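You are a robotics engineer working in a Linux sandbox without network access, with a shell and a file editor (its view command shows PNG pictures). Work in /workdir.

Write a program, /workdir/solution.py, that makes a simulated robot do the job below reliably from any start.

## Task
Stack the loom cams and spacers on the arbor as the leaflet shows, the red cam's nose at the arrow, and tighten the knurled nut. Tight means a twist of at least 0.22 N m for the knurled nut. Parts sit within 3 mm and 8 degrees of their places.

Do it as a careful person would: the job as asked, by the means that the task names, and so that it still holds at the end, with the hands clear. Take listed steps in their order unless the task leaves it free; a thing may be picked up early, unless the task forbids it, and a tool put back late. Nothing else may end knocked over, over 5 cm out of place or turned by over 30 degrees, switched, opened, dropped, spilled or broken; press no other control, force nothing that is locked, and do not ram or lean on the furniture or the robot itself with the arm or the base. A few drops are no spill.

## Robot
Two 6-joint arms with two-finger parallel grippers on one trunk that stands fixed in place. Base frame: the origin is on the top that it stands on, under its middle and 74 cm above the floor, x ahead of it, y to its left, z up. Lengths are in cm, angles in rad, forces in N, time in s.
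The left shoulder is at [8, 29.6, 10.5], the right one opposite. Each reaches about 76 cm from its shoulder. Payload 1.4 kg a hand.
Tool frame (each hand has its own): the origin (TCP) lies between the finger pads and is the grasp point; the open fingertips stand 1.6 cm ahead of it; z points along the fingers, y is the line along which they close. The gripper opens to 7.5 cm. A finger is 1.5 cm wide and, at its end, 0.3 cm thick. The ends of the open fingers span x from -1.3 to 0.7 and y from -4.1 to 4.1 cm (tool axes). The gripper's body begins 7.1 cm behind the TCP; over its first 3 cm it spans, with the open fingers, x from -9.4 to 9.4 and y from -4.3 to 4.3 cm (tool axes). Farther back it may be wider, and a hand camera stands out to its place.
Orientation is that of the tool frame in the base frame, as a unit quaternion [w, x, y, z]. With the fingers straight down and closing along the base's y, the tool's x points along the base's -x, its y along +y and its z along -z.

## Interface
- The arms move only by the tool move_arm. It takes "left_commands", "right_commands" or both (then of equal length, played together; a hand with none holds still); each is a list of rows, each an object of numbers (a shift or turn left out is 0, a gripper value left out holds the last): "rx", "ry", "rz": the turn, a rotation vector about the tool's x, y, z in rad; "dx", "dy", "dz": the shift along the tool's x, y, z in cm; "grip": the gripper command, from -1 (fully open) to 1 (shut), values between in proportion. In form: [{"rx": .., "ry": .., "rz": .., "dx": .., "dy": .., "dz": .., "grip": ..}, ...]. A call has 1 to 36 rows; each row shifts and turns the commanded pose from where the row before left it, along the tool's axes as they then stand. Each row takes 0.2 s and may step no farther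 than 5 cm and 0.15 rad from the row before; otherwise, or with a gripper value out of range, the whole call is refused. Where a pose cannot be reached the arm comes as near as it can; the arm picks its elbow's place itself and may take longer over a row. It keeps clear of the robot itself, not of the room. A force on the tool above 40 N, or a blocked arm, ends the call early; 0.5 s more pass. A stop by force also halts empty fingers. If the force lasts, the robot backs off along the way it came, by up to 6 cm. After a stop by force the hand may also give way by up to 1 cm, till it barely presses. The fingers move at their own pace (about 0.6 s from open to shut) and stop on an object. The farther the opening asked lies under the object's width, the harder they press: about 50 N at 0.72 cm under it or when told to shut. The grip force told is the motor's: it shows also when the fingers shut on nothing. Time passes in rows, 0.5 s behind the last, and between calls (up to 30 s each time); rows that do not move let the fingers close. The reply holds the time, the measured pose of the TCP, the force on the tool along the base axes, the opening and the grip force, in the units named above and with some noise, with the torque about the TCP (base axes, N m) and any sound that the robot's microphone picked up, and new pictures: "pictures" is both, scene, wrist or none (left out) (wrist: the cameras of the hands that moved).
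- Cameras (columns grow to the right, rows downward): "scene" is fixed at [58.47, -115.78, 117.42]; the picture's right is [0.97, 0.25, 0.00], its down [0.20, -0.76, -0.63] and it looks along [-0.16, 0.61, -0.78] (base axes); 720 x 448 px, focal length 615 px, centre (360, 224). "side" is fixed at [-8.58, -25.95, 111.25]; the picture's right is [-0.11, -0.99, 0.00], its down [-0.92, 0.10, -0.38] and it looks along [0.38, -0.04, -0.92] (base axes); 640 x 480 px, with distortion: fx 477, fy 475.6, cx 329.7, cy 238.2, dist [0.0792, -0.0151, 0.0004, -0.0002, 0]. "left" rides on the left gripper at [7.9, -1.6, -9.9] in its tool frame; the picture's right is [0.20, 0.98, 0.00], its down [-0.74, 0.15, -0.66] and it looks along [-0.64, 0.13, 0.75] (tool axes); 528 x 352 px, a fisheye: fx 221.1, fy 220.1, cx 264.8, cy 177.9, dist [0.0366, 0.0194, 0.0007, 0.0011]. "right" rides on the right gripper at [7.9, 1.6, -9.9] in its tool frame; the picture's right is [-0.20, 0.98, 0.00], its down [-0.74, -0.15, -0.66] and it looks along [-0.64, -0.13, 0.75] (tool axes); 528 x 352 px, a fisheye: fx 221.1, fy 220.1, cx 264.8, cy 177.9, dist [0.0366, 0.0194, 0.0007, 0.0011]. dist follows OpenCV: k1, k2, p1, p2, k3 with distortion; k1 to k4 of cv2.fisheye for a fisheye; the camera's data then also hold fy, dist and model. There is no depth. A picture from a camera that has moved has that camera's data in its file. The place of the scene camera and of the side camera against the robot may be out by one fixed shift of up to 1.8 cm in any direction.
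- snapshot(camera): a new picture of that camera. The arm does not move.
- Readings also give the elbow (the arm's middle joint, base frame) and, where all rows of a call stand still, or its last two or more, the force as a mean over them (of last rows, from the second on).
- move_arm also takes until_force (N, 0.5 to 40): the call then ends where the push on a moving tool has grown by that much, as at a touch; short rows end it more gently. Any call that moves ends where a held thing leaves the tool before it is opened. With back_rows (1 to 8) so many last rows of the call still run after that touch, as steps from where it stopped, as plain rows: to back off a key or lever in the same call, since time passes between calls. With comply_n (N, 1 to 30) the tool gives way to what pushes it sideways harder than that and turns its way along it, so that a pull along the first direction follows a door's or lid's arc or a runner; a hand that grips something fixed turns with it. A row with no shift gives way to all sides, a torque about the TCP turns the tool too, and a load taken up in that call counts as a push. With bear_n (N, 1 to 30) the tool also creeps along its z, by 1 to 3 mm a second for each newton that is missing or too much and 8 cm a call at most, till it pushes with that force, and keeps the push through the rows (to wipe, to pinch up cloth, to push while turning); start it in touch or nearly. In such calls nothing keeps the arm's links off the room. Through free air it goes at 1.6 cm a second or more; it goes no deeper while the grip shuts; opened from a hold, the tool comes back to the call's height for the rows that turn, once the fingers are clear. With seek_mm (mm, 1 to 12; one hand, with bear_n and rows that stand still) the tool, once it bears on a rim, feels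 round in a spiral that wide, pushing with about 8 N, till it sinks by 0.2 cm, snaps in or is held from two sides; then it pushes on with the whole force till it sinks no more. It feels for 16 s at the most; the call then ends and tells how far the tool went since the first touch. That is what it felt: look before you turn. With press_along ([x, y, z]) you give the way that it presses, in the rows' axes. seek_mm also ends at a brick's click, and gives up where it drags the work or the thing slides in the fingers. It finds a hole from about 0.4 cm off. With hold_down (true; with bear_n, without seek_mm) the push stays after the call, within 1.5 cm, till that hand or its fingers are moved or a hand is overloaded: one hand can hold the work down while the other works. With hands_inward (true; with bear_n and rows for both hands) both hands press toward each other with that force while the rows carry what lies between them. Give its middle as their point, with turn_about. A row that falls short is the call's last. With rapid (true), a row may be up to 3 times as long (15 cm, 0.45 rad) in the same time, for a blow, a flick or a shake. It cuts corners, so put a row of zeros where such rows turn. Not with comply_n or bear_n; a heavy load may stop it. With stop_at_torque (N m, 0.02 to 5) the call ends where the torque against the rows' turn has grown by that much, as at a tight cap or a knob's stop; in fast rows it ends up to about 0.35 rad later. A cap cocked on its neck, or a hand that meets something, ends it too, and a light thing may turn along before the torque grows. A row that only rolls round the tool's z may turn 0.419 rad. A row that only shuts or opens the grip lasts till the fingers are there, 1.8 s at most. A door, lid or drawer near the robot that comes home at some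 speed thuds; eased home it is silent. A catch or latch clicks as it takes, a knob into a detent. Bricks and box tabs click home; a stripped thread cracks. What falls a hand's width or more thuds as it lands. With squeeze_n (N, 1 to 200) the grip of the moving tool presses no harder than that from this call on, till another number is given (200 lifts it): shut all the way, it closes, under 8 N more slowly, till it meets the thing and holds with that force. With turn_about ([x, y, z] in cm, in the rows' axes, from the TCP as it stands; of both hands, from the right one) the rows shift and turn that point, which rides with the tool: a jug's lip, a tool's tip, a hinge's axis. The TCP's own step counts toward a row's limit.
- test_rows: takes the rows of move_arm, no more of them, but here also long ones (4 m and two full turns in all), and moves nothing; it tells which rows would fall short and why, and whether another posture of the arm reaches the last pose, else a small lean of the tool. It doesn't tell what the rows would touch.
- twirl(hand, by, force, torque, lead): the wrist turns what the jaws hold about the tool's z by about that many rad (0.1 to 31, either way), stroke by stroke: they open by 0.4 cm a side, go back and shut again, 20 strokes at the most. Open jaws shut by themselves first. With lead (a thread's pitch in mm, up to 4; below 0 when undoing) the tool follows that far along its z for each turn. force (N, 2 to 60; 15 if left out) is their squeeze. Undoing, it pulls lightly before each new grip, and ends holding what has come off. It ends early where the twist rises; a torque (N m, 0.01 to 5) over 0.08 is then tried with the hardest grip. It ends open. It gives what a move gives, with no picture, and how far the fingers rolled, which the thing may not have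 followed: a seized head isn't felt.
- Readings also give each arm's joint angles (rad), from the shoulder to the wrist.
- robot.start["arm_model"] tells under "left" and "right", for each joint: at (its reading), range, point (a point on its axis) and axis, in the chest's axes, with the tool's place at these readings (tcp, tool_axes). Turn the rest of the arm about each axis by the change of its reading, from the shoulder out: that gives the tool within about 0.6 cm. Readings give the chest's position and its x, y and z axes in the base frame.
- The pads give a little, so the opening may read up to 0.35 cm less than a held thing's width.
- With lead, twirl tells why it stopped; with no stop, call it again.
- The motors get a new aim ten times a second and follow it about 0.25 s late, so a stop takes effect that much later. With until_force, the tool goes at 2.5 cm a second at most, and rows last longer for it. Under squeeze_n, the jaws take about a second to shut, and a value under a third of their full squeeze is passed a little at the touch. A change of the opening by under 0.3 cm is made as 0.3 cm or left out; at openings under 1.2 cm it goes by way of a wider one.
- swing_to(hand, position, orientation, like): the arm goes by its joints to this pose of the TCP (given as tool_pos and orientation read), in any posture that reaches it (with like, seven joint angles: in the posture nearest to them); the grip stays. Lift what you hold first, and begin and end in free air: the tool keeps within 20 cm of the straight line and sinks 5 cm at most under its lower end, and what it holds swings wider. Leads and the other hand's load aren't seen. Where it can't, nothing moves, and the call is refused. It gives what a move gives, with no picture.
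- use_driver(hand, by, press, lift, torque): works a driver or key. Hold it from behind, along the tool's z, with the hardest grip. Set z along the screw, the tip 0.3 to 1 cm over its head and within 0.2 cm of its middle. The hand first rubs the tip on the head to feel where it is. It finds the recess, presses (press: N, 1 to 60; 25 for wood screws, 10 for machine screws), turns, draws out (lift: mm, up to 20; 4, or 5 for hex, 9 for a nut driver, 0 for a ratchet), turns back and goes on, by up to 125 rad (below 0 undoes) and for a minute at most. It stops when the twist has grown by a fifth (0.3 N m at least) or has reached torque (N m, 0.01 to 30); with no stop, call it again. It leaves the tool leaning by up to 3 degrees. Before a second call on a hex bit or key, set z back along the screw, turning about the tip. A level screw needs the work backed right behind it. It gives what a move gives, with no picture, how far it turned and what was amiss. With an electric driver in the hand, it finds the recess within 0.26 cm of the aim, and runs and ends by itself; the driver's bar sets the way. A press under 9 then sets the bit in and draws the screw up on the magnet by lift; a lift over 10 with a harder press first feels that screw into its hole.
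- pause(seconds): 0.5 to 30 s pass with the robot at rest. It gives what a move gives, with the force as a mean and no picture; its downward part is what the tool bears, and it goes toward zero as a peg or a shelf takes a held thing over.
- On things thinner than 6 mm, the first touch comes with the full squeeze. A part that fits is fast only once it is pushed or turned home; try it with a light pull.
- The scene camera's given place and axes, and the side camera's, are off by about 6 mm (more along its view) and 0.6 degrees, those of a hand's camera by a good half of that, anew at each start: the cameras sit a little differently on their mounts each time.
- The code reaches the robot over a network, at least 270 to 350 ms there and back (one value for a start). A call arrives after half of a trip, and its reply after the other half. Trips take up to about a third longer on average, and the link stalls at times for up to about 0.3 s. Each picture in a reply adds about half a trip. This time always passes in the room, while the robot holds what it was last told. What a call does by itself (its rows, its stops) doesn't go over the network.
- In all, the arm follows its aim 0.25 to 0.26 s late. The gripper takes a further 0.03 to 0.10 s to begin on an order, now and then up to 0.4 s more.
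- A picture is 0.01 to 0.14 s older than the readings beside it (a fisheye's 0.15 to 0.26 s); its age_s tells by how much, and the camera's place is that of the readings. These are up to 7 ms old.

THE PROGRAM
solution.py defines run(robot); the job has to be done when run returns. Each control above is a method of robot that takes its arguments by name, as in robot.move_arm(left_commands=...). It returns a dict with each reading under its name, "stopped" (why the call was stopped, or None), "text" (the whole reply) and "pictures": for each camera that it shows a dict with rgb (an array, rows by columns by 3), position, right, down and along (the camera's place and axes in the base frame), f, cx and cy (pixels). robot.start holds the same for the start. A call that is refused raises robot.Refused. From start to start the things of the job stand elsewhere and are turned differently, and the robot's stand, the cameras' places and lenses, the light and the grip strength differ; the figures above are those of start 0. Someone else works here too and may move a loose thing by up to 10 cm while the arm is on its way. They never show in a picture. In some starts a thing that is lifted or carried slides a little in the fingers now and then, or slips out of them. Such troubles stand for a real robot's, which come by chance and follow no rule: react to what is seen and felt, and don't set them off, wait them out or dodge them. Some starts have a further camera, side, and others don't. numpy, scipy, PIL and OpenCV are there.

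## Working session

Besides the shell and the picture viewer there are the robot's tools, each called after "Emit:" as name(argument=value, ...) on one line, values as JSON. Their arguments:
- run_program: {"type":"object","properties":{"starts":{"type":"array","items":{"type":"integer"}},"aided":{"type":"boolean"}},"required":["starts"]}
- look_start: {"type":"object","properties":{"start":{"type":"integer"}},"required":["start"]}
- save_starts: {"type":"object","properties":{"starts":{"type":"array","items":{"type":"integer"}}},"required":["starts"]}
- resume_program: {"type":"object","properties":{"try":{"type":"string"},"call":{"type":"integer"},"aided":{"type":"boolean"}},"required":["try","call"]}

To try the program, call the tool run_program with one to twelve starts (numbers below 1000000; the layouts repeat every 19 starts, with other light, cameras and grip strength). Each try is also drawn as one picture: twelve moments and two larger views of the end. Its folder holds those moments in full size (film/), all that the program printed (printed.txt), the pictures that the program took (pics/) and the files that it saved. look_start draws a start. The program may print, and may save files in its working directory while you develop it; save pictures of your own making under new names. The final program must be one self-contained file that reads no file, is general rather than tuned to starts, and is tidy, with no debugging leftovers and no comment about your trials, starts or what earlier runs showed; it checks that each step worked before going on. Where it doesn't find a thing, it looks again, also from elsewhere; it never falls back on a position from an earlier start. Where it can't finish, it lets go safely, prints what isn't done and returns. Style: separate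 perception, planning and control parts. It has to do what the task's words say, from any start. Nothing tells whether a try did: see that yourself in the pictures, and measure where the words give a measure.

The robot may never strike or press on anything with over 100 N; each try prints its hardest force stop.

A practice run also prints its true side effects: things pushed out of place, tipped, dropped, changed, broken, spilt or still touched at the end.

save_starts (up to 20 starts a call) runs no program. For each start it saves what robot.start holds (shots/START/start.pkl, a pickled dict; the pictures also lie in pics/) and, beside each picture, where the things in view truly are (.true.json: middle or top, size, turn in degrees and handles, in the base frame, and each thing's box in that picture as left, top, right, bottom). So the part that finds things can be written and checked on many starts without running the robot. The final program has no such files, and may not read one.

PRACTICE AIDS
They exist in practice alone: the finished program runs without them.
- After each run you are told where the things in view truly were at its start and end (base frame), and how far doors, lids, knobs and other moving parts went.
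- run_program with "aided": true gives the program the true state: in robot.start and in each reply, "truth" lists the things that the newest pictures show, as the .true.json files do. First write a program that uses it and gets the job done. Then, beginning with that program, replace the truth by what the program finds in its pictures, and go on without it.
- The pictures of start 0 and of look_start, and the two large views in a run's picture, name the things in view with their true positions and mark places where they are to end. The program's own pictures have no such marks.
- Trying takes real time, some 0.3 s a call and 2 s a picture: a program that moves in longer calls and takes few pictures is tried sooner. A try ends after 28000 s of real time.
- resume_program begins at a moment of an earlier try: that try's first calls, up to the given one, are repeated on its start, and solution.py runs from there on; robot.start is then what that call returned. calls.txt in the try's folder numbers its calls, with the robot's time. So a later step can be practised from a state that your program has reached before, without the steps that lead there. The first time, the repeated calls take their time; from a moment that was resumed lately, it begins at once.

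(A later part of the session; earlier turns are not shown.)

```bash
cd /workdir; cat dev/src/a_head.py; sed -n 1,420p dev/src/b_see.py
```

```text
"""Stack the loom cams and spacers on the arbor as the leaflet shows and tighten the knurled nut.

The file has three parts.  PERCEPTION finds the base plate, the leaflet and the loose parts by fitting their
outlines to the pictures.  PLANNING holds the arm kinematics, the obstacles and the choice of grasps and paths.
CONTROL drives the soft arms by feedback and works through the leaflet's steps, checking each of them.

Lengths are in cm and angles in rad.  A pose is a 4 x 4 matrix.  A part's frame lies in its underside, on its
bore's axis, with x towards a cam's nose.  The plate's frame lies on the table, under the arbor, with x along
the arrow.
"""
import copy
import itertools
from contextlib import contextmanager
from dataclasses import astuple, dataclass, field, replace

import cv2
import numpy as np
from scipy.ndimage import gaussian_filter1d, maximum_filter
from scipy.sparse.csgraph import dijkstra
from scipy.spatial import ConvexHull
from scipy.spatial.transform import Rotation

DEG = np.pi / 180
UP = np.array([0, 0, 1.0])
HANDS = ("left", "right")


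@dataclass(frozen=True)
class Kind:
    """A sort of part: radius of its round body, height, radius (or half width) of its bore."""
    name: str
    radius: float
    height: float
    bore: float
    is_cam: bool = False


RED, YELLOW, GREEN, BLUE = (Kind(f"{colour} cam", 2.3, 1.2, 0.82, is_cam=True)
                            for colour in ("red", "yellow", "green", "blue"))
SPACER = Kind("spacer", 1.7, 1.2, 1.08)
COLLAR = Kind("thrust collar", 2.1, 1.0, 1.07)
NUT = Kind("knurled nut", 1.75, 1.8, 0.5)
UPTURNED_NUT = replace(NUT, bore=0.58)  # it shows the boss and the countersink of its underside
KINDS = (RED, YELLOW, GREEN, BLUE, SPACER, COLLAR, NUT)
NOSE_CENTRE, NOSE_RADIUS = 3.53, 1.15
FLANK = np.arccos((RED.radius - NOSE_RADIUS) / NOSE_CENTRE)  # the bearing that a cam's straight flank faces
BOSS_RADIUS = 1.42

# The leaflet's steps from the bottom up, with each cam's nose counted anticlockwise from the arrow.
STEPS = ((RED, 0), (SPACER, 0), (YELLOW, 90 * DEG), (SPACER, 0), (GREEN, 180 * DEG), (SPACER, 0),
         (BLUE, 270 * DEG), (COLLAR, 0), (NUT, 0))

PLATE_HALF, PLATE_TOP = (8.415, 5.43), 1.4
HUB_TOP, SHANK_HALF, SHANK_TOP, STUD_TOP = 3.0, 0.7, 12.2, 14.0
LEAFLET_HALF, LEAFLET_HEIGHT, LEAFLET_LEAN = (21, 9.65), 26.5, 30 * DEG
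FINGERTIP, FULL_OPENING = 1.6, 7.5


class Trouble(Exception):
    """A step did not work out; the message says what was seen or felt."""


class NotFound(Trouble):
    """A search of the whole bench did not turn up the part."""


# ======================================================================================================================
# Geometry
# ======================================================================================================================

def turn(axis, angle):
    """Rotation matrices about a coordinate axis (0, 1 or 2), for one angle or an array of them."""
    angle = np.asarray(angle, float)
    i, j = (axis + 1) % 3, (axis + 2) % 3
    matrix = np.zeros(angle.shape + (3, 3))
    matrix[..., axis, axis] = 1
    matrix[..., i, i] = matrix[..., j, j] = np.cos(angle)
    matrix[..., j, i] = np.sin(angle)
    matrix[..., i, j] = -np.sin(angle)
    return matrix


def make_pose(rotation, position):
    rotation = np.asarray(rotation, float)
    pose = np.zeros(rotation.shape[:-2] + (4, 4))
    pose[..., :3, :3], pose[..., :3, 3], pose[..., 3, 3] = rotation, position, 1
    return pose


def flat_pose(x, y, yaw=0.0, z=0.0):
    return make_pose(turn(2, yaw), (x, y, z))


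def inverse(pose):
    return np.linalg.inv(pose)


def read_pose(readings, hand):
    w, x, y, z = readings[f"{hand}_orientation"]
    return make_pose(Rotation.from_quat([x, y, z, w]).as_matrix(), readings[f"{hand}_tool_pos"])


def transform(pose, points):
    return np.asarray(points, float) @ np.swapaxes(pose[..., :3, :3], -1, -2) + (
        pose[..., None, :3, 3] if pose.ndim > 2 else pose[:3, 3])


def shifted(pose, offset):
    moved = pose.copy()
    moved[..., :3, 3] += offset
    return moved


def raised(pose, height):
    return shifted(pose, (0, 0, height))


def displaced(pose, twist):
    """The pose shifted by twist[:3] and turned about its own origin by twist[3:], both along the outer axes."""
    twist = np.asarray(twist, float)
    rotation = Rotation.from_rotvec(twist[..., 3:].reshape(-1, 3)).as_matrix().reshape(twist.shape[:-1] + (3, 3))
    return make_pose(rotation @ pose[..., :3, :3], pose[..., :3, 3] + twist[..., :3])


def twist_between(start, end):
    """The twist for which displaced(start, twist) is end."""
    rotation = Rotation.from_matrix(end[..., :3, :3] @ np.swapaxes(start[..., :3, :3], -1, -2))
    return np.concatenate([end[..., :3, 3] - start[..., :3, 3], rotation.as_rotvec()], -1)


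def yaw_of(pose):
    return np.arctan2(pose[..., 1, 0], pose[..., 0, 0])


def tilt_of(pose):
    return np.arccos(np.clip(pose[..., 2, 2], -1, 1))


def length(vectors):
    return np.linalg.norm(vectors, axis=-1)


def gap(a, b):
    """Distance between two poses as seen from above."""
    return length(a[..., :2, 3] - b[..., :2, 3])


def bearing(angle):
    angle = np.asarray(angle, float)
    return np.stack([np.cos(angle), np.sin(angle), 0 * angle], -1)


def arc(radius, z=0.0, centre=(0, 0), start=0.0, end=2 * np.pi, pieces=32):
    return radius * bearing(np.linspace(start, end, pieces + 1)) + (*centre, z)


def rectangle(left, right, front, back, z=0.0):
    return np.array([(right, front, z), (right, back, z), (left, back, z), (left, front, z), (right, front, z)])


def prism(foot, height):
    return np.vstack([foot, foot + (0, 0, height)])


def rod(start, end, radius):
    """Corner points round a rod with rounded ends."""
    start, axis = np.asarray(start, float), np.subtract(end, start)
    ring = arc(1.04 * radius, pieces=10)
    corners = np.vstack([prism(ring, length(axis)), prism(0.5 * ring - (0, 0, radius), length(axis) + 2 * radius)])
    return start + Rotation.align_vectors([axis], [(0, 0, 1)])[0].apply(corners)


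class Solid:
    """The convex hull of some points, as an obstacle or as a thing that hides others."""

    def __init__(self, corners):
        planes = np.unique(ConvexHull(corners).equations.round(6), axis=0)
        self.normals, self.offsets = planes[:, :3].T, planes[:, 3]
        self.low, self.high = np.min(corners, 0), np.max(corners, 0)

    def distance(self, points):
        """Never more than the true distance; negative inside."""
        return (points @ self.normals + self.offsets).max(-1)

    def hides(self, eye, points, margin):
        """Whether the solid, grown by the margin, lies between the eye and each point."""
        rays, middle = points - eye, (self.low + self.high) / 2 - eye
        slack = middle @ middle - (length(self.high - self.low) / 2 + margin) ** 2
        hidden = (rays @ middle) ** 2 > slack * np.einsum("...i,...i", rays, rays)
        height, rate = eye @ self.normals + self.offsets - margin, rays[hidden] @ self.normals + 1e-9
        shares = -height / rate
        hidden[hidden] = shares.max(-1, where=rate < 0, initial=0) < shares.min(-1, where=rate > 0, initial=1)
        return hidden


# ======================================================================================================================
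# PERCEPTION
# ======================================================================================================================

class View:
    """One picture, scaled so that the table is white, with its camera and the solids that hide parts of it."""
    GAMMA = 1.6

    def __init__(self, picture, pose, occluders, focus):
        self.lens, self.pose, self.on_hand = picture, pose, picture.get("model") == "fisheye"
        self.occluders = [solid for solid in occluders if solid.distance(self.eye) > 0.5]
        self.image = picture["rgb"].astype(np.float32)
        around = np.stack(np.meshgrid(*[np.arange(-24, 25, 3.0)] * 2, [0.0]), -1).reshape(-1, 3) + (*focus[:2], 0)
        table = around[self.sees(around)]
        white = np.median(self.colours(table) if len(table) > 20 else self.image.reshape(-1, 3), 0)
        self.image = (self.image / np.maximum(white, 1).astype(np.float32)) ** self.GAMMA

    @property
    def eye(self):
        return self.pose[:3, 3]

    @staticmethod
    def told_pose(picture):
        axes = np.array([picture["right"], picture["down"], picture["along"]]).T
        return make_pose(Rotation.from_matrix(axes).as_matrix(), picture["position"])

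    def project(self, points):
        x, y, z = np.moveaxis((points - self.eye) @ self.pose[:3, :3], -1, 0)
        k = self.lens.get("dist")
        if self.on_hand:
            out = np.hypot(x, y) + 1e-9
            angle = np.arctan2(out, z)
            scale = angle * np.polyval([*k[::-1], 1], angle ** 2) / out
            x, y = x * scale, y * scale
        else:
            x, y = x / np.maximum(z, 1e-3), y / np.maximum(z, 1e-3)
            if k is not None:
                r2 = np.minimum(x * x + y * y, 2)
                scale = np.polyval([k[4], k[1], k[0], 1], r2)
                x, y = (x * scale + 2 * k[2] * x * y + k[3] * (r2 + 2 * x * x),
                        y * scale + 2 * k[3] * x * y + k[2] * (r2 + 2 * y * y))
        focal = self.lens["f"], self.lens.get("fy", self.lens["f"])
        return np.stack([x, y], -1) * focal + (self.lens["cx"], self.lens["cy"])

    def frames(self, points):
        """Whether points lie inside the picture."""
        pixels, size = self.project(points), np.array(self.image.shape[1::-1])
        inside = ((pixels > 3) & (pixels < size - 4)).all(-1)
        if self.on_hand:
            inside &= length(pixels - size / 2) < size[0] / 2 - 10
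        return inside

    def sees(self, points, margin=0.2):
        seen = self.frames(points)
        for solid in self.occluders:
            seen[seen] = ~solid.hides(self.eye, points[seen], margin)
        return seen

    def behind(self, solids):
        """The same view with more things that hide others."""
        view = copy.copy(self)
        view.occluders = self.occluders + [solid for solid in solids if solid.distance(self.eye) > 0.5]
        return view

    def sample(self, pixels, image=None):
        image = self.image if image is None else image
        grid = np.clip(pixels, -9, 9999).astype(np.float32).reshape(len(pixels), -1, 2)
        values = cv2.remap(image, grid, None, cv2.INTER_LINEAR, borderMode=cv2.BORDER_REPLICATE)
        return values.reshape(pixels.shape[:-1] + image.shape[2:])

    def colours(self, points):
        return self.sample(self.project(points))

    def pixels_per_cm(self, point):
        return self.lens["f"] / length(point - self.eye)


@dataclass
class Outline:
    """Points on a thing's edges.  Going along an edge, the side that has more of the contrast lies to the left."""
    points: np.ndarray
    tangents: np.ndarray
    contrasts: np.ndarray  # weights of red, green and blue; zeros where any change of colour counts
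    walls: np.ndarray  # depth of the wall under a point: where it faces the camera, its foot is the edge

    @classmethod
    def along(cls, corners, contrast=(0, 0, 0), wall=0.0, spacing=0.35):
        points, tangents = [], []
        for start, step in zip(np.asarray(corners, float), np.diff(corners, axis=0)):
            count = max(1, int(length(step) / spacing))
            points += [start + step * (i + 1) / (count + 1) for i in range(count)]
            tangents += [step / length(step)] * count
        count = len(points)
        return cls(np.array(points), np.array(tangents), np.tile(contrast, (count, 1)), np.full(count, wall))

    def __add__(self, other):
        return Outline(*map(np.concatenate, zip(astuple(self), astuple(other))))

    def moved(self, pose):
        return replace(self, points=transform(pose, self.points), tangents=self.tangents @ pose[:3, :3].T)

    def colourless(self):
        return replace(self, contrasts=0 * self.contrasts)

    def seen_from(self, eye):
        facing = (np.cross(self.tangents, (0, 0, 1)) * (eye - self.points)).sum(1) > 0
        return self.points - np.outer(facing * self.walls, (0, 0, 1))


@dataclass
class Fit:
    """A fitted pose, the share of the outline that is in sight, and the share of that which lies on edges."""
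    pose: np.ndarray
    in_sight: float
    support: float
    covariance: np.ndarray


def find_edges(view, points, tangents, contrasts, reach):
    """For each outline point, the best edge across it within so many pixels: its pixel, normal and strength."""
    pixels = view.project(points)
    along = view.project(points + 0.01 * tangents) - pixels
    along /= length(along)[:, None] + 1e-12
    across = along[:, ::-1] * (-1, 1)
    steps = np.arange(-reach - 3, reach + 3.1, 0.5)
    line = pixels[:, None] + steps[:, None] * across[:, None]
    profile = np.mean([view.sample(line + side * along[:, None]) for side in (-1, 0, 1)], 0)
    slope = -2 * gaussian_filter1d(profile, 1.6, axis=1, order=1)
    strength = np.where(contrasts.any(1)[:, None], (slope * contrasts[:, None]).sum(2), length(slope) / 1.7)
    before, here, after = strength[:, :-2], strength[:, 1:-1], strength[:, 2:]
    steps = steps[1:-1]
    peaks = np.where((here >= before) & (here >= after) & (abs(steps) <= reach + 0.5), here, 0)
    best = np.arange(len(points)), (peaks * np.exp(-0.5 * (steps / reach) ** 2)).argmax(1)
    bend = np.minimum(before[best] - 2 * here[best] + after[best], -1e-6)
    offset = steps[best[1]] + 0.25 * np.clip((before[best] - after[best]) / bend, -2, 2)
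    return pixels + offset[:, None] * across, across, peaks[best]


def doubts(*spreads):
    """The covariance of independent errors."""
    return np.diag(np.square(spreads))


def fit_outline(view, outline, guess, doubt, reach=8.0, start=None):
    """Moves an outline onto the picture's edges.  doubt is the guess's covariance, as a twist in its own axes."""
    nudges, prior = np.vstack([np.zeros(6), 1e-4 * np.eye(6)]), np.linalg.inv(doubt)
    twist = np.zeros(6) if start is None else twist_between(np.eye(4), inverse(guess) @ start)
    for width in [*np.geomspace(max(reach, 2.5), 2, 3 + int(reach / 4)), 2]:
        pose = guess @ displaced(np.eye(4), twist)
        local = outline.seen_from(transform(inverse(pose), view.eye))
        points = transform(pose, local)
        seen = view.sees(points)
        edges, across, strength = find_edges(view, points, outline.tangents @ pose[:3, :3].T, outline.contrasts, width)
        used = seen & (strength > 0.02)
        if used.sum() < 6:
            return Fit(guess, seen.mean(), 0.0, doubt)
        for _ in range(3):
            pixels = view.project(transform(guess @ displaced(np.eye(4), twist + nudges), local[used]))
            misses = ((pixels - edges[used]) * across[used]).sum(-1)
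            slopes = (misses[1:] - misses[0]) / 1e-4
            weights = np.minimum(strength[used] / 0.06, 1) / ((width / 3) ** 2 + 2 * misses[0] ** 2)
            information = (slopes * weights) @ slopes.T + prior
            twist -= np.linalg.solve(information, (slopes * weights) @ misses[0] + prior @ twist)
    support = (abs(misses[0]) < 1.0).sum() / seen.sum()
    return Fit(guess @ displaced(np.eye(4), twist), seen.mean(), support, np.linalg.inv(information))


DARK, PALE, TEAL = (-0.33, -0.33, -0.33), (0.6, 0.1, 0.3), (-1.6, 1.3, 0.3)
TINTS = {RED: (1, -0.5, -0.5), YELLOW: (0.5, 0.5, -1), GREEN: (-0.5, 1, -0.5), BLUE: (-0.5, -0.5, 1),
         SPACER: (0.2, 0, -2), COLLAR: DARK, NUT: (0, 0, 0)}


def rim(kind, z=0.0, inset=0.0):
    """A part's outer edge, anticlockwise."""
    if not kind.is_cam:
        return arc(kind.radius - inset, z)
    back = arc(kind.radius - inset, z, start=FLANK, end=2 * np.pi - FLANK, pieces=28)
    return np.vstack([back, arc(NOSE_RADIUS - inset, z, (NOSE_CENTRE, 0), -FLANK, FLANK, 10), back[:1]])


def part_outline(kind):
    top, bore, tint = kind.height, kind.bore, TINTS.get(kind)
    if kind.is_cam:
        return (Outline.along(rim(kind, top, 0.05), tint)
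                + Outline.along(rectangle(-bore, bore, -bore, bore, top)[::-1], tint))
    if kind.name == NUT.name:
        face = kind.radius if kind is NUT else BOSS_RADIUS
        return Outline.along(arc(face - 0.03, top)) + Outline.along(arc(bore, top, pieces=20), DARK)
    return Outline.along(rim(kind, top, 0.02), tint, top) + Outline.along(arc(bore, top, pieces=20))


def plate_outline():
    """The plate's edge, label, arrow, flange and bolts."""
    (x, y), z = PLATE_HALF, PLATE_TOP
    arrow = [(4.87, -0.5), (6.18, -0.5), (6.18, -1.41), (7.92, 0), (6.18, 1.41), (6.18, 0.5), (4.87, 0.5), (4.87, -0.5)]
    outline = (Outline.along(rectangle(-x, x, -y, y, z - 0.16), TEAL, spacing=0.5)
               + Outline.along(rectangle(-3.515, 3.515, -5.3, -3.59, z)[:4], PALE)
               + Outline.along([(*corner, z) for corner in arrow], PALE)
               + Outline.along(arc(2.565, 1.92), PALE))
    for bolt in itertools.product((-7, 7), (-4, 4)):
        outline += Outline.along(arc(0.5, 1.73, bolt, pieces=10), PALE)
    return outline


def arbor_outline():
    """The shank's edges and the top of the stud."""
    outline = Outline.along(arc(0.4, STUD_TOP, pieces=14))
    for corner in itertools.product((-SHANK_HALF, SHANK_HALF), repeat=2):
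        outline += Outline.along([(*corner, HUB_TOP + 0.4), (*corner, SHANK_TOP - 0.5)], spacing=0.7)
    return outline


def finger_outline():
    """The edges of the open fingers as a hand's camera sees them, in the tool's frame."""
    edge = np.array([(-4.16, 3.75, -4.0), (-0.52, 3.75, 1.23), (0.7, 3.9, 1.6), (0.8, 4.15, -0.2), (0.95, 4.33, -1.94),
                     (1.27, 5.38, -5.3)])
    return Outline.along(edge[::-1], DARK) + Outline.along(edge * (1, -1, 1), DARK)


OUTLINES = {kind: part_outline(kind) for kind in (*KINDS, UPTURNED_NUT)}
PLATE_OUTLINE, ARBOR_OUTLINE, FINGER_OUTLINE = plate_outline(), arbor_outline(), finger_outline()


def fit_part(view, kind, guess, doubt, reach, start=None):
    """Fits a part's outline.  The metal parts mirror what is round them, so in the end any edge counts for them."""
    fit = fit_outline(view, OUTLINES[kind], guess, doubt, reach, start)
    return fit if kind.is_cam else fit_outline(view, OUTLINES[kind].colourless(), guess, doubt, 3, fit.pose)


class TopView:
    """A square of a level plane, cut from a picture and seen from straight above."""

    def __init__(self, view, centre, half_size, z, cell):
        self.cell, steps = cell, np.arange(-half_size, half_size, cell)
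        self.points = np.stack(np.meshgrid(centre[0] + steps, centre[1] + steps, [z]), -1)[:, :, 0]
        image = np.where(view.frames(self.points)[..., None], view.colours(self.points), np.float32(1))
        self.hue, saturation, value = cv2.split(cv2.cvtColor(image, cv2.COLOR_RGB2HSV))
        self.saturation, self.brightness = saturation * value / (value + 0.06), image.mean(2)

    def tinted(self, hue, tolerance, saturation):
        """How far each cell has this hue, from 0 to 1."""
        off = abs((self.hue - hue + 180) % 360 - 180)
        return np.clip((tolerance - off) / 6, 0, 1) * np.clip(1.6 * self.saturation / saturation - 0.6, 0, 1)

    def mean_over(self, values, figure, without=None):
        """The mean of the values over a convex figure set down at each cell, leaving out a figure within it."""
        half = int(abs(figure[:, :2]).max() / self.cell) + 2
        kernel = np.zeros((2 * half + 1,) * 2, np.uint8)
        for corners, ink in ((figure, 255), (without, 0)):
            if corners is not None:
                cv2.fillConvexPoly(kernel, np.int32(np.round(16 * (corners[:, :2] / self.cell + half))), ink, shift=4)
        return cv2.filter2D(values, -1, np.float32(kernel) / kernel.sum())

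    def ring(self, values, inner, outer):
        return self.mean_over(values, arc(outer), arc(inner) if inner else None)

    def peaks(self, scores, least, apart):
        """The cells of the local maxima, highest first."""
        tops = np.argwhere((scores >= maximum_filter(scores, int(2 * apart / self.cell) + 1)) & (scores > least))
        return sorted(map(tuple, tops), key=lambda cell: -scores[cell])


def find_plate(view):
    """The best fit of the base plate's outline at the places that are coloured and shaped like it, or None."""
    top = TopView(view, (20, 0), 60, PLATE_TOP, 0.5)
    teal = top.tinted(158, 28, 0.3)
    face = rectangle(-PLATE_HALF[0], PLATE_HALF[0], -PLATE_HALF[1], PLATE_HALF[1])
    yaws = np.arange(0, np.pi, 6 * DEG)
    scores = np.array([top.mean_over(teal, face @ spin.T) - top.mean_over(teal, 1.4 * face @ spin.T, face @ spin.T)
                       for spin in turn(2, yaws)])
    doubt = doubts(1.5, 1.5, 1.0, 0.06, 0.06, 0.15) if view.on_hand else doubts(1.5, 1.5, 1e-3, 1e-4, 1e-4, 0.15)
    fits = []
    for cell in top.peaks(scores.max(0), 0.15, 4)[:3]:
        point, yaw = top.points[cell], yaws[scores[:, cell[0], cell[1]].argmax()]
        fits += [fit_outline(view, PLATE_OUTLINE, flat_pose(*point[:2], yaw + half_turn), doubt,
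                             1.2 * view.pixels_per_cm(point)) for half_turn in (0, np.pi)]
    return max(fits, key=lambda fit: fit.support * fit.in_sight ** 0.5, default=None)


# How dark the leaflet's print is, in squares of 2 cm.
LEAFLET_PRINT = np.array([list(row) for row in """
    011111111100000000000 101112000110001200000 001001000110001200011 056420032010320003200 276760344224542034420
    002430123134444202310 200034000230003400032 001100041000110003100 104300243101430015310 344310234114430023410
    322144100221210122210 101011000100630265561 006500032006763387772 014400033016675387782 244311343111232232231
    """.split()], float)


def find_leaflet(view, guess, search):
    """The leaflet's pose within so many cm and rad of the guess, and how well its print matches there."""
    across, up = (grid.ravel() for grid in np.meshgrid(np.arange(-20, 21, 2.0), np.arange(29.4, 0, -2.0)))
    sheet = np.stack([across, up * np.sin(LEAFLET_LEAN) - LEAFLET_HALF[1], up * np.cos(LEAFLET_LEAN)], -1)
    darkness = -cv2.GaussianBlur(view.image.mean(2) ** (1 / view.GAMMA), (0, 0), 0.6 * view.pixels_per_cm(guess[:3, 3]))
    steps = np.array([2, 2, 4 * DEG])
    for _ in range(3):
        x, y, yaw = np.meshgrid(*[np.arange(-most, most + step / 2, step) for most, step in zip(search, steps)])
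        poses = guess @ make_pose(turn(2, yaw.ravel()), np.c_[x.ravel(), y.ravel(), 0 * x.ravel()])
        points = transform(poses, sheet)
        seen = view.sees(points)
        pair = [np.where(seen, values - (values * seen).sum(1, keepdims=True) / (seen.sum(1, keepdims=True) + 1e-9), 0)
                for values in (view.sample(view.project(points), darkness), LEAFLET_PRINT.ravel())]
        scores = (pair[0] * pair[1]).sum(1) / (length(pair[0]) * length(pair[1]) + 1e-9) * seen.mean(1) ** 0.4
        guess, search, steps = poses[scores.argmax()], steps, steps / 2
    return guess, scores.max()


@dataclass(eq=False)
class Part:
    """A loose part as a camera saw it, with a measure from 0 to 1 of how sure that is."""
    kind: Kind
    pose: np.ndarray
    certainty: float = 1.0
    seen_closely: bool = False

    @property
    def trust(self):
        return self.certainty * (2 if self.seen_closely else 1)

    @property
    def middle(self):
        return transform(self.pose, (0, 0, self.kind.height / 2))

    @property
    def askew(self):
        """Whether it leans on something or stands on its edge."""
        return tilt_of(self.pose) > 10 * DEG

    @property
    def stands(self):
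        return tilt_of(self.pose) > 65 * DEG

    def best_seen_from(self):
        """The directions from which a camera tells it best: above, but before either face for a standing cam."""
        if self.stands and self.kind.is_cam:
            return 0.8 * UP + 0.6 * np.outer((1, -1), self.pose[:3, 2])
        return [UP]

    def discs(self):
        """The middles of its round body and of a cam's nose."""
        half = self.kind.height / 2
        return transform(self.pose, [(0, 0, half), (NOSE_CENTRE * self.kind.is_cam, 0, half)])[:, :2]

    def overlaps(self, other):
        return length(self.discs()[:, None] - other.discs()).min() < 2.0


def best_fit(view, kind, guesses, doubt):
    """The best of a part's fits from several guesses."""
    return max((fit_part(view, kind, guess, doubt, 0.6 * view.pixels_per_cm(guess[:3, 3])) for guess in guesses),
               key=lambda fit: fit.support)


def doubt_of(kind, shift, height, tilt, yaw):
    """The covariance of a part's pose; a ring's yaw is left alone."""
    return doubts(shift, shift, height, tilt, tilt, yaw if kind.is_cam else 1e-3)


def fit_askew(view, kind, fit, guesses):
    """The given fit of a part or, if it is poor, a clearly better one about these guesses with any tilt."""
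    if fit.support >= 0.75:
        return fit
    other = best_fit(view, kind, guesses, doubt_of(kind, 0.6, 0.4, 0.15, 0.3))
    return other if other.support > max(fit.support + 0.15, 0.75) else fit


def leaning_all_round(pose):
    return displaced(pose, np.c_[np.tile((0, 0, 0.7), (6, 1)), 25 * DEG * bearing(np.arange(0, 360, 60) * DEG)])


def is_upturned(view, fit):
    """Whether the nut lies upside down, given its fit as an upright one."""
    return best_fit(view, UPTURNED_NUT, [fit.pose], doubt_of(NUT, 0.3, 0.3, 0.02, 0)).support > max(fit.support, 0.7)


CLOSE_RANGE = 30  # within it a hand's camera tells a part from what merely looks like one
SURE = 0.3  # the certainty from which a part is taken to be real
HUES = {RED: (-2, 22), YELLOW: (54, 24), GREEN: (137, 17), BLUE: (230, 22), SPACER: (38, 26)}


def likeness(top, kind):
    """How much the cells of a top view look like the middle of such a part."""
    if kind is NUT:
        face, bore = top.ring(top.brightness, 0.9, 1.4), top.ring(top.brightness, 0, 0.3)
        darkest = -maximum_filter(-cv2.blur(top.brightness, (3, 3)), footprint=ring_cells(0.9, 1.3, top.cell))
        return (darkest - bore) / face * np.clip(2 - top.ring(top.saturation, 0.7, 1.5) / 0.16, 0, 1)
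    if kind is COLLAR:
        face, table = top.ring(top.brightness, 1.1, 2.1), top.ring(top.brightness, 2.7, 3.4)
        return (1 - face / table) * np.clip(2 - top.ring(top.saturation, 1.1, 2.1) / 0.2, 0, 1)
    tinted = top.tinted(*HUES[kind], 0.5)
    return (top.ring(tinted, 1.15, kind.radius) - top.ring(tinted, kind.radius + 0.6, kind.radius + 1.2)
            - 0.3 * top.ring(tinted, 0, 0.6))


def ring_cells(inner, outer, cell):
    steps = np.arange(-int(outer / cell), int(outer / cell) + 1) * cell
    return (np.hypot(*np.meshgrid(steps, steps)) >= inner) & (np.hypot(*np.meshgrid(steps, steps)) <= outer)


def nose_direction(top, kind, cell):
    yaws = np.arange(0, 2 * np.pi, 10 * DEG)
    nose = cv2.blur(top.tinted(*HUES[kind], 0.5), (int(1.6 / top.cell) | 1,) * 2)
    around = NOSE_CENTRE / top.cell * bearing(yaws)[:, :2] + cell[::-1]
    columns, rows = np.int32(np.round(around)).clip(0, len(nose) - 1).T
    return yaws[nose[rows, columns].argmax()]


def on_edge(kind, lowest):
    """The pose of a part that stands on its rim at its own bearing lowest, with its top facing along x."""
    return make_pose(turn(1, 90 * DEG) @ turn(2, -lowest), (-kind.height / 2, 0, kind.radius))


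def find_standing_rings(view, top, kind, resting_height):
    """Round parts that stand on their edges: lone oblong patches of brass, black or knurl, seen from close by."""
    grey = np.clip(2 - top.saturation / 0.2, 0, 1)
    if kind is NUT:
        light = view.image.mean(2) ** (1 / view.GAMMA) + 0.1
        ripple = cv2.blur(abs(cv2.blur(light, (2, 2)) / cv2.blur(light, (6, 6)) - 1), (3, 3))
        marks = grey * np.minimum(view.sample(view.project(top.points), ripple) / 0.06, 1)
    elif kind is COLLAR:
```

```bash
cd /workdir; sed -n 420,500p dev/src/b_see.py; cat dev/src/f_job.py
```

```text
    elif kind is COLLAR:
        marks = grey * np.clip((0.5 - top.brightness) / 0.2, 0, 1)
    else:
        marks = top.tinted(*HUES[kind], 0.5)
    scores = top.ring(marks, 0, min(kind.height, 1.2)) - 2 * top.ring(marks, kind.radius + 0.8, kind.radius + 1.6)
    spins = turn(2, np.arange(0, 180, 10) * DEG)
    filled = np.array([top.mean_over(marks, rectangle(-0.6, 0.6, -2.2, 2.2) @ spin.T) for spin in spins])
    for cell, place in places_of(view, top, top.peaks(scores, 0.5, 2.5), kind.radius, resting_height):
        ray, spin = view.eye - place[:3, 3], spins[filled[:, cell[0], cell[1]].argmax()]
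        if length(ray) < CLOSE_RANGE:
            pose = place @ make_pose(spin, (0, 0, 0)) @ on_edge(kind, 90 * DEG)
            yield Part(kind, pose, SURE + (scores[cell] - 0.66) / 2, ray[2] > 0.88 * length(ray))


def find_standing_cams(view, top, kind, resting_height, doubt):
    """Cams that stand on a flank: patches of their colour that fit their outline as it is seen from aside."""
    stats, middles = cv2.connectedComponentsWithStats(np.uint8(top.tinted(*HUES[kind], 0.5) > 0.5))[2:]
    areas = stats[:, cv2.CC_STAT_AREA] * top.cell ** 2
    cells = [(int(row), int(column)) for column, row in middles[(areas > 4) & (areas < 70)]]
    for _, place in places_of(view, top, cells, 2.0, resting_height):
        ray, fits = view.eye - place[:3, 3], []
        for flank, aside in itertools.product((FLANK, -FLANK), np.arange(-66, 67, 22) * DEG):
            stance = on_edge(kind, flank)
            stance = shifted(stance, -transform(stance, (1.0, 0, kind.height)) * (1, 1, 0))
            guess = place @ flat_pose(0, 0, np.arctan2(ray[1], ray[0]) + aside)
            fit = fit_outline(view, OUTLINES[kind].moved(stance), guess, doubt, 0.6 * view.pixels_per_cm(guess[:3, 3]))
            fits.append(replace(fit, pose=fit.pose @ stance))
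        fit = max(fits, key=lambda fit: fit.support)
        if fit.support > 0.8 and fit.pose[:3, 2] @ ray > 0.25 * length(ray):
            yield Part(kind, fit.pose, fit.support * fit.in_sight ** 0.5, view.on_hand and length(ray) < CLOSE_RANGE)


def places_of(view, top, cells, height, resting_height):
    """Those cells that may show a part's point at this height, each with the place on the bench under that point."""
    for cell in cells:
        ray, z = top.points[cell] - view.eye, resting_height(top.points[cell])
        middle = view.eye + ray * (z + height - view.eye[2]) / ray[2]
        if not np.isnan(z) and -ray[2] > 0.3 * length(ray) and view.sees(middle[None])[0]:
            yield cell, flat_pose(*middle[:2], 0, z)


def find_parts(view, centre, half_size, resting_height, fallen=None):
    """The loose parts in a square of the table.

    resting_height gives NaN for places where no part can lie.  Parts of the fallen kind may lie any way up.
    """
    top, found = TopView(view, centre, half_size, 1.2, 0.2), []
    for kind in KINDS:
        scores = likeness(top, kind)
        doubt = doubt_of(kind, 0.6, 0.45, 0.02, 0.3) if view.on_hand else doubt_of(kind, 0.6, 1e-3, 1e-4, 0.3)
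        places = places_of(view, top, top.peaks(scores, 0.15, 1.5), kind.height, resting_height)
        for cell, place in itertools.islice(places, 6):
            guess = place @ flat_pose(0, 0, nose_direction(top, kind, cell) if kind.is_cam else 0)
            close = view.on_hand and length(place[:3, 3] - view.eye) < CLOSE_RANGE
            seen_as = kind
            if close:
                fit = best_fit(view, kind, [guess], doubt)
                if kind is fallen is NUT and is_upturned(view, fit):
                    seen_as, fit = UPTURNED_NUT, best_fit(view, UPTURNED_NUT, [guess], doubt)
                if kind is fallen:
                    fit = fit_askew(view, seen_as, fit, leaning_all_round(guess))
            else:
                fit = fit_outline(view, OUTLINES[kind], guess, doubt, 0.6 * view.pixels_per_cm(place[:3, 3]))
            found.append(Part(seen_as, fit.pose, min(scores[cell], 1) * fit.support * fit.in_sight ** 0.5, close))
        if kind is fallen and kind.is_cam:
            found += find_standing_cams(view, top, kind, resting_height, doubt)
    found.sort(key=lambda part: -part.certainty * (1.5 if part.kind.is_cam else 1))
    if fallen in (SPACER, COLLAR, NUT) and view.on_hand:
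        found += find_standing_rings(view, top, fallen, resting_height)
    kept = []
    for part in found:
        if part.certainty > 0.2 and not any(part.overlaps(other) for other in kept):
            kept.append(part)
    return kept


@contextmanager
def carrying_on(occasion):
    """Reports a trouble that need not stop the work."""
    try:
        yield
    except Trouble as trouble:
        print(f"{occasion}: {trouble}.")


class Cell:
    """The two arms, the cameras and what they have shown of the bench."""

    def __init__(self, robot):
        self.robot, self.world, self.rng = robot, World(), np.random.default_rng(0)
        self.arms = [Arm(robot, hand) for hand in HANDS]
        self.calibration = Calibration(self.world, [arm.model for arm in self.arms])
        self.fixed_poses = {name: View.told_pose(picture) for name, picture in robot.start["pictures"].items()
                            if name not in HANDS}

    def arm(self, hand):
        return self.arms[HANDS.index(hand)]

    def other(self, arm):
        return self.arms[arm is self.arms[0]]

    def obstacles(self, arm):
        return [self.world.TABLE] + self.world.obstacles() + self.other(arm).solids()

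    def travel(self, arm, goal):
        """Moves an arm round all obstacles, with the other one out of the way."""
        if goal is not arm.rest:
            self.park(self.other(arm))
        corners = plan_path(arm.model, arm.angles, goal, arm.spheres(), self.obstacles(arm), self.rng)
        arm.aim = arm.angles
        arm.follow(arm.swing(corners[1:]))

    def park(self, arm):
        if not arm.parked:
            self.travel(arm, arm.rest)

    def view(self, camera, picture=None):
        picture = picture or self.robot.snapshot(camera=camera)["pictures"][camera]
        occluders = self.world.MAST + [solid for arm in self.arms for solid in arm.solids()]
        if camera not in HANDS:
            return View(picture, self.fixed_poses[camera], occluders, (25, 0))
        arm = self.arm(camera)
        return View(picture, arm.tool @ arm.model.mount, occluders, arm.tool[:3, 3])

    def look(self, arm):
        """A new view of a hand's camera, and whether it showed the plate and so served the calibration."""
        self.calibration.forget(arm.model, arm.angles)
        view = self.view(arm.hand)
        plate_seen = self.calibration.update(arm.model, arm.angles, view.behind(arm.load_solids()))
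        if plate_seen:
            view = self.view(arm.hand, view.lens)
        if self.world.leaflet is None:
            self.note_leaflet([view])
        return view, plate_seen

    def look_at(self, target, distance, arms, roll=None, directions=(UP,)):
        """Brings the best placed of these arms to where its camera has a good view of the target."""
        plans = []
        for arm in arms:
            now = arm.angles if roll is None else np.r_[arm.angles[:5], roll]
            obstacles = [self.world.TABLE] + self.world.obstacles() + self.other(arm).solids_at_rest()
            plan = plan_look(arm.model, now, target, distance, directions, arm.spheres(), obstacles, self.rng)
            if plan:
                plans.append((plan[0] + length(target - arm.model.nominal.base) / 10, plan[1], arm))
        if not plans:
            return None
        _, angles, arm = cheapest(plans)
        self.travel(arm, angles)
        return arm

    def note_parts(self, view, sought=None):
        world = self.world
        view = view.behind(world.arbor()[2:] + ([world.leaflet_solid()] if world.leaflet is not None else []))
        centre, half_size = (view.eye, CLOSE_RANGE - 4) if view.on_hand else (world.plate[:3, 3], 62)
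        fallen = sought if sought in world.fallen else None
        world.note(find_parts(view, centre, half_size, world.resting_height, fallen), view)

    def overview(self):
        """Looks at the whole bench with the fixed cameras, with both arms out of the way."""
        for arm in self.arms:
            self.park(arm)
        views = [self.view(camera) for camera in self.fixed_poses]
        for camera, view in zip(self.fixed_poses, views):
            fit = fit_outline(view, PLATE_OUTLINE, self.world.plate, doubts(1.5, 1.5, 1e-3, 1e-4, 1e-4, 0.03), 12)
            if fit.support > 0.5 and fit.in_sight > 0.3:
                view.pose = self.fixed_poses[camera] = shifted(view.pose, (self.world.plate - fit.pose)[:3, 3])
        self.note_leaflet(views)
        for view in views:
            self.note_parts(view)

    def note_leaflet(self, views):
        behind_plate = self.world.plate @ flat_pose(0, 31)
        pose, match = max((find_leaflet(view, behind_plate, (22, 10, 16 * DEG)) for view in views),
                          key=lambda found: found[1])
        if match > 0.5:
            self.world.leaflet = pose

    def note_bench(self, pictures):
        """Notes the plate and the leaflet, if the cameras' pictures show them; missing pictures are taken."""
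        views = [self.view(camera, pictures.get(camera)) for camera in (*self.fixed_poses, *HANDS)]
        fits = [fit for fit in map(find_plate, views) if fit and fit.support > 0.55 and fit.in_sight > 0.25]
        if fits:
            pose = max(fits, key=lambda fit: fit.support * fit.in_sight ** 0.5).pose
            self.world.plate = flat_pose(*pose[:2, 3], yaw_of(pose))
            self.note_leaflet(views[:len(self.fixed_poses)])

    def find_bench(self):
        """Finds the plate; while it is hidden, the hands look about, drawn in and keeping between the shoulders."""
        self.note_bench(self.robot.start["pictures"])
        for inward, arm in itertools.product(np.array([30, 60, 15, 45]) * DEG, self.arms):
            if self.world.plate is None:
                with carrying_on("On looking for the plate"):
                    lifted = raised(arm.tool, max(SAFE_HEIGHT - arm.tool[2, 3], 0))
                    arm.reach(arm.model.tool(leaned(arm.model, lifted, np.eye(4), 40 * DEG)[0]), 0.5)
                    self.travel(arm, drawn_in(arm.model, -inward * arm.model.nominal.side, 22, -17 * DEG))
                self.note_bench({})
        if self.world.plate is None:
            raise Trouble("no camera shows the base plate")

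    def calibrate_camera(self, arm):
        """Learns from the open fingers how the hand's camera sits on its mount."""
        view = self.view(arm.hand, self.robot.start["pictures"][arm.hand])
        view.occluders = []
        fit = fit_outline(view, FINGER_OUTLINE, arm.tool, doubts(0.3, 0.3, 0.3, 0.006, 0.006, 0.006), 12)
        if fit.support > 0.4:
            arm.model.mount = inverse(fit.pose) @ view.pose

    def calibrate_arm(self, arm):
        """Looks at the plate from several postures, and returns how many of them showed it."""
        sightings = 0
        for roll in (0, -2.5, 2.5, 0):
            with carrying_on("On looking at the plate"):
                if self.look_at(self.world.plate[:3, 3] + (*self.rng.normal(0, 3, 2), 4), 24, [arm], roll):
                    sightings += self.look(arm)[1]
        return sightings

    def prepare(self):
        """Finds the bench's fixtures and calibrates the hands' cameras and the arms."""
        world = self.world
        for arm in self.arms:
            self.calibrate_camera(arm)
        self.find_bench()
        for arm in self.arms:
            arm.rest = plan_rest(arm.model, arm.angles, arm.spheres(), world.obstacles(), world.plate)
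        far_first = sorted(self.arms, key=lambda arm: -length(world.plate[:3, 3] - arm.model.nominal.base))
        if not sum(self.calibrate_arm(arm) for arm in far_first):
            raise Trouble("the hands' cameras do not show the base plate")

    def find(self, kind):
        """A part of this kind that a hand's camera has just seen from close by."""
        world = self.world
        places = [world.plate[:3, 3]] + [transform(world.plate, (x, y, 0)) for x in (0, 18, -18, 36, -36, 52, -52)
                                         for y in (14, -4, -22)]
        for place in (None, None, *places, None, None):
            for _ in range(4):
                part = world.likeliest(kind)
                if part is None:
                    break
                world.parts.remove(part)
                arm = self.look_at(part.middle, 17, self.arms, directions=part.best_seen_from())
                if arm:
                    self.note_parts(self.look(arm)[0], kind)
                    seen = world.likeliest(kind, near=part.pose)
                    if seen:
                        return seen
            if place is None:
                self.overview()
            elif arm := self.look_at(place, 24, self.arms):
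                self.note_parts(self.look(arm)[0], kind)
        raise NotFound(f"no {kind.name} is to be found")
```

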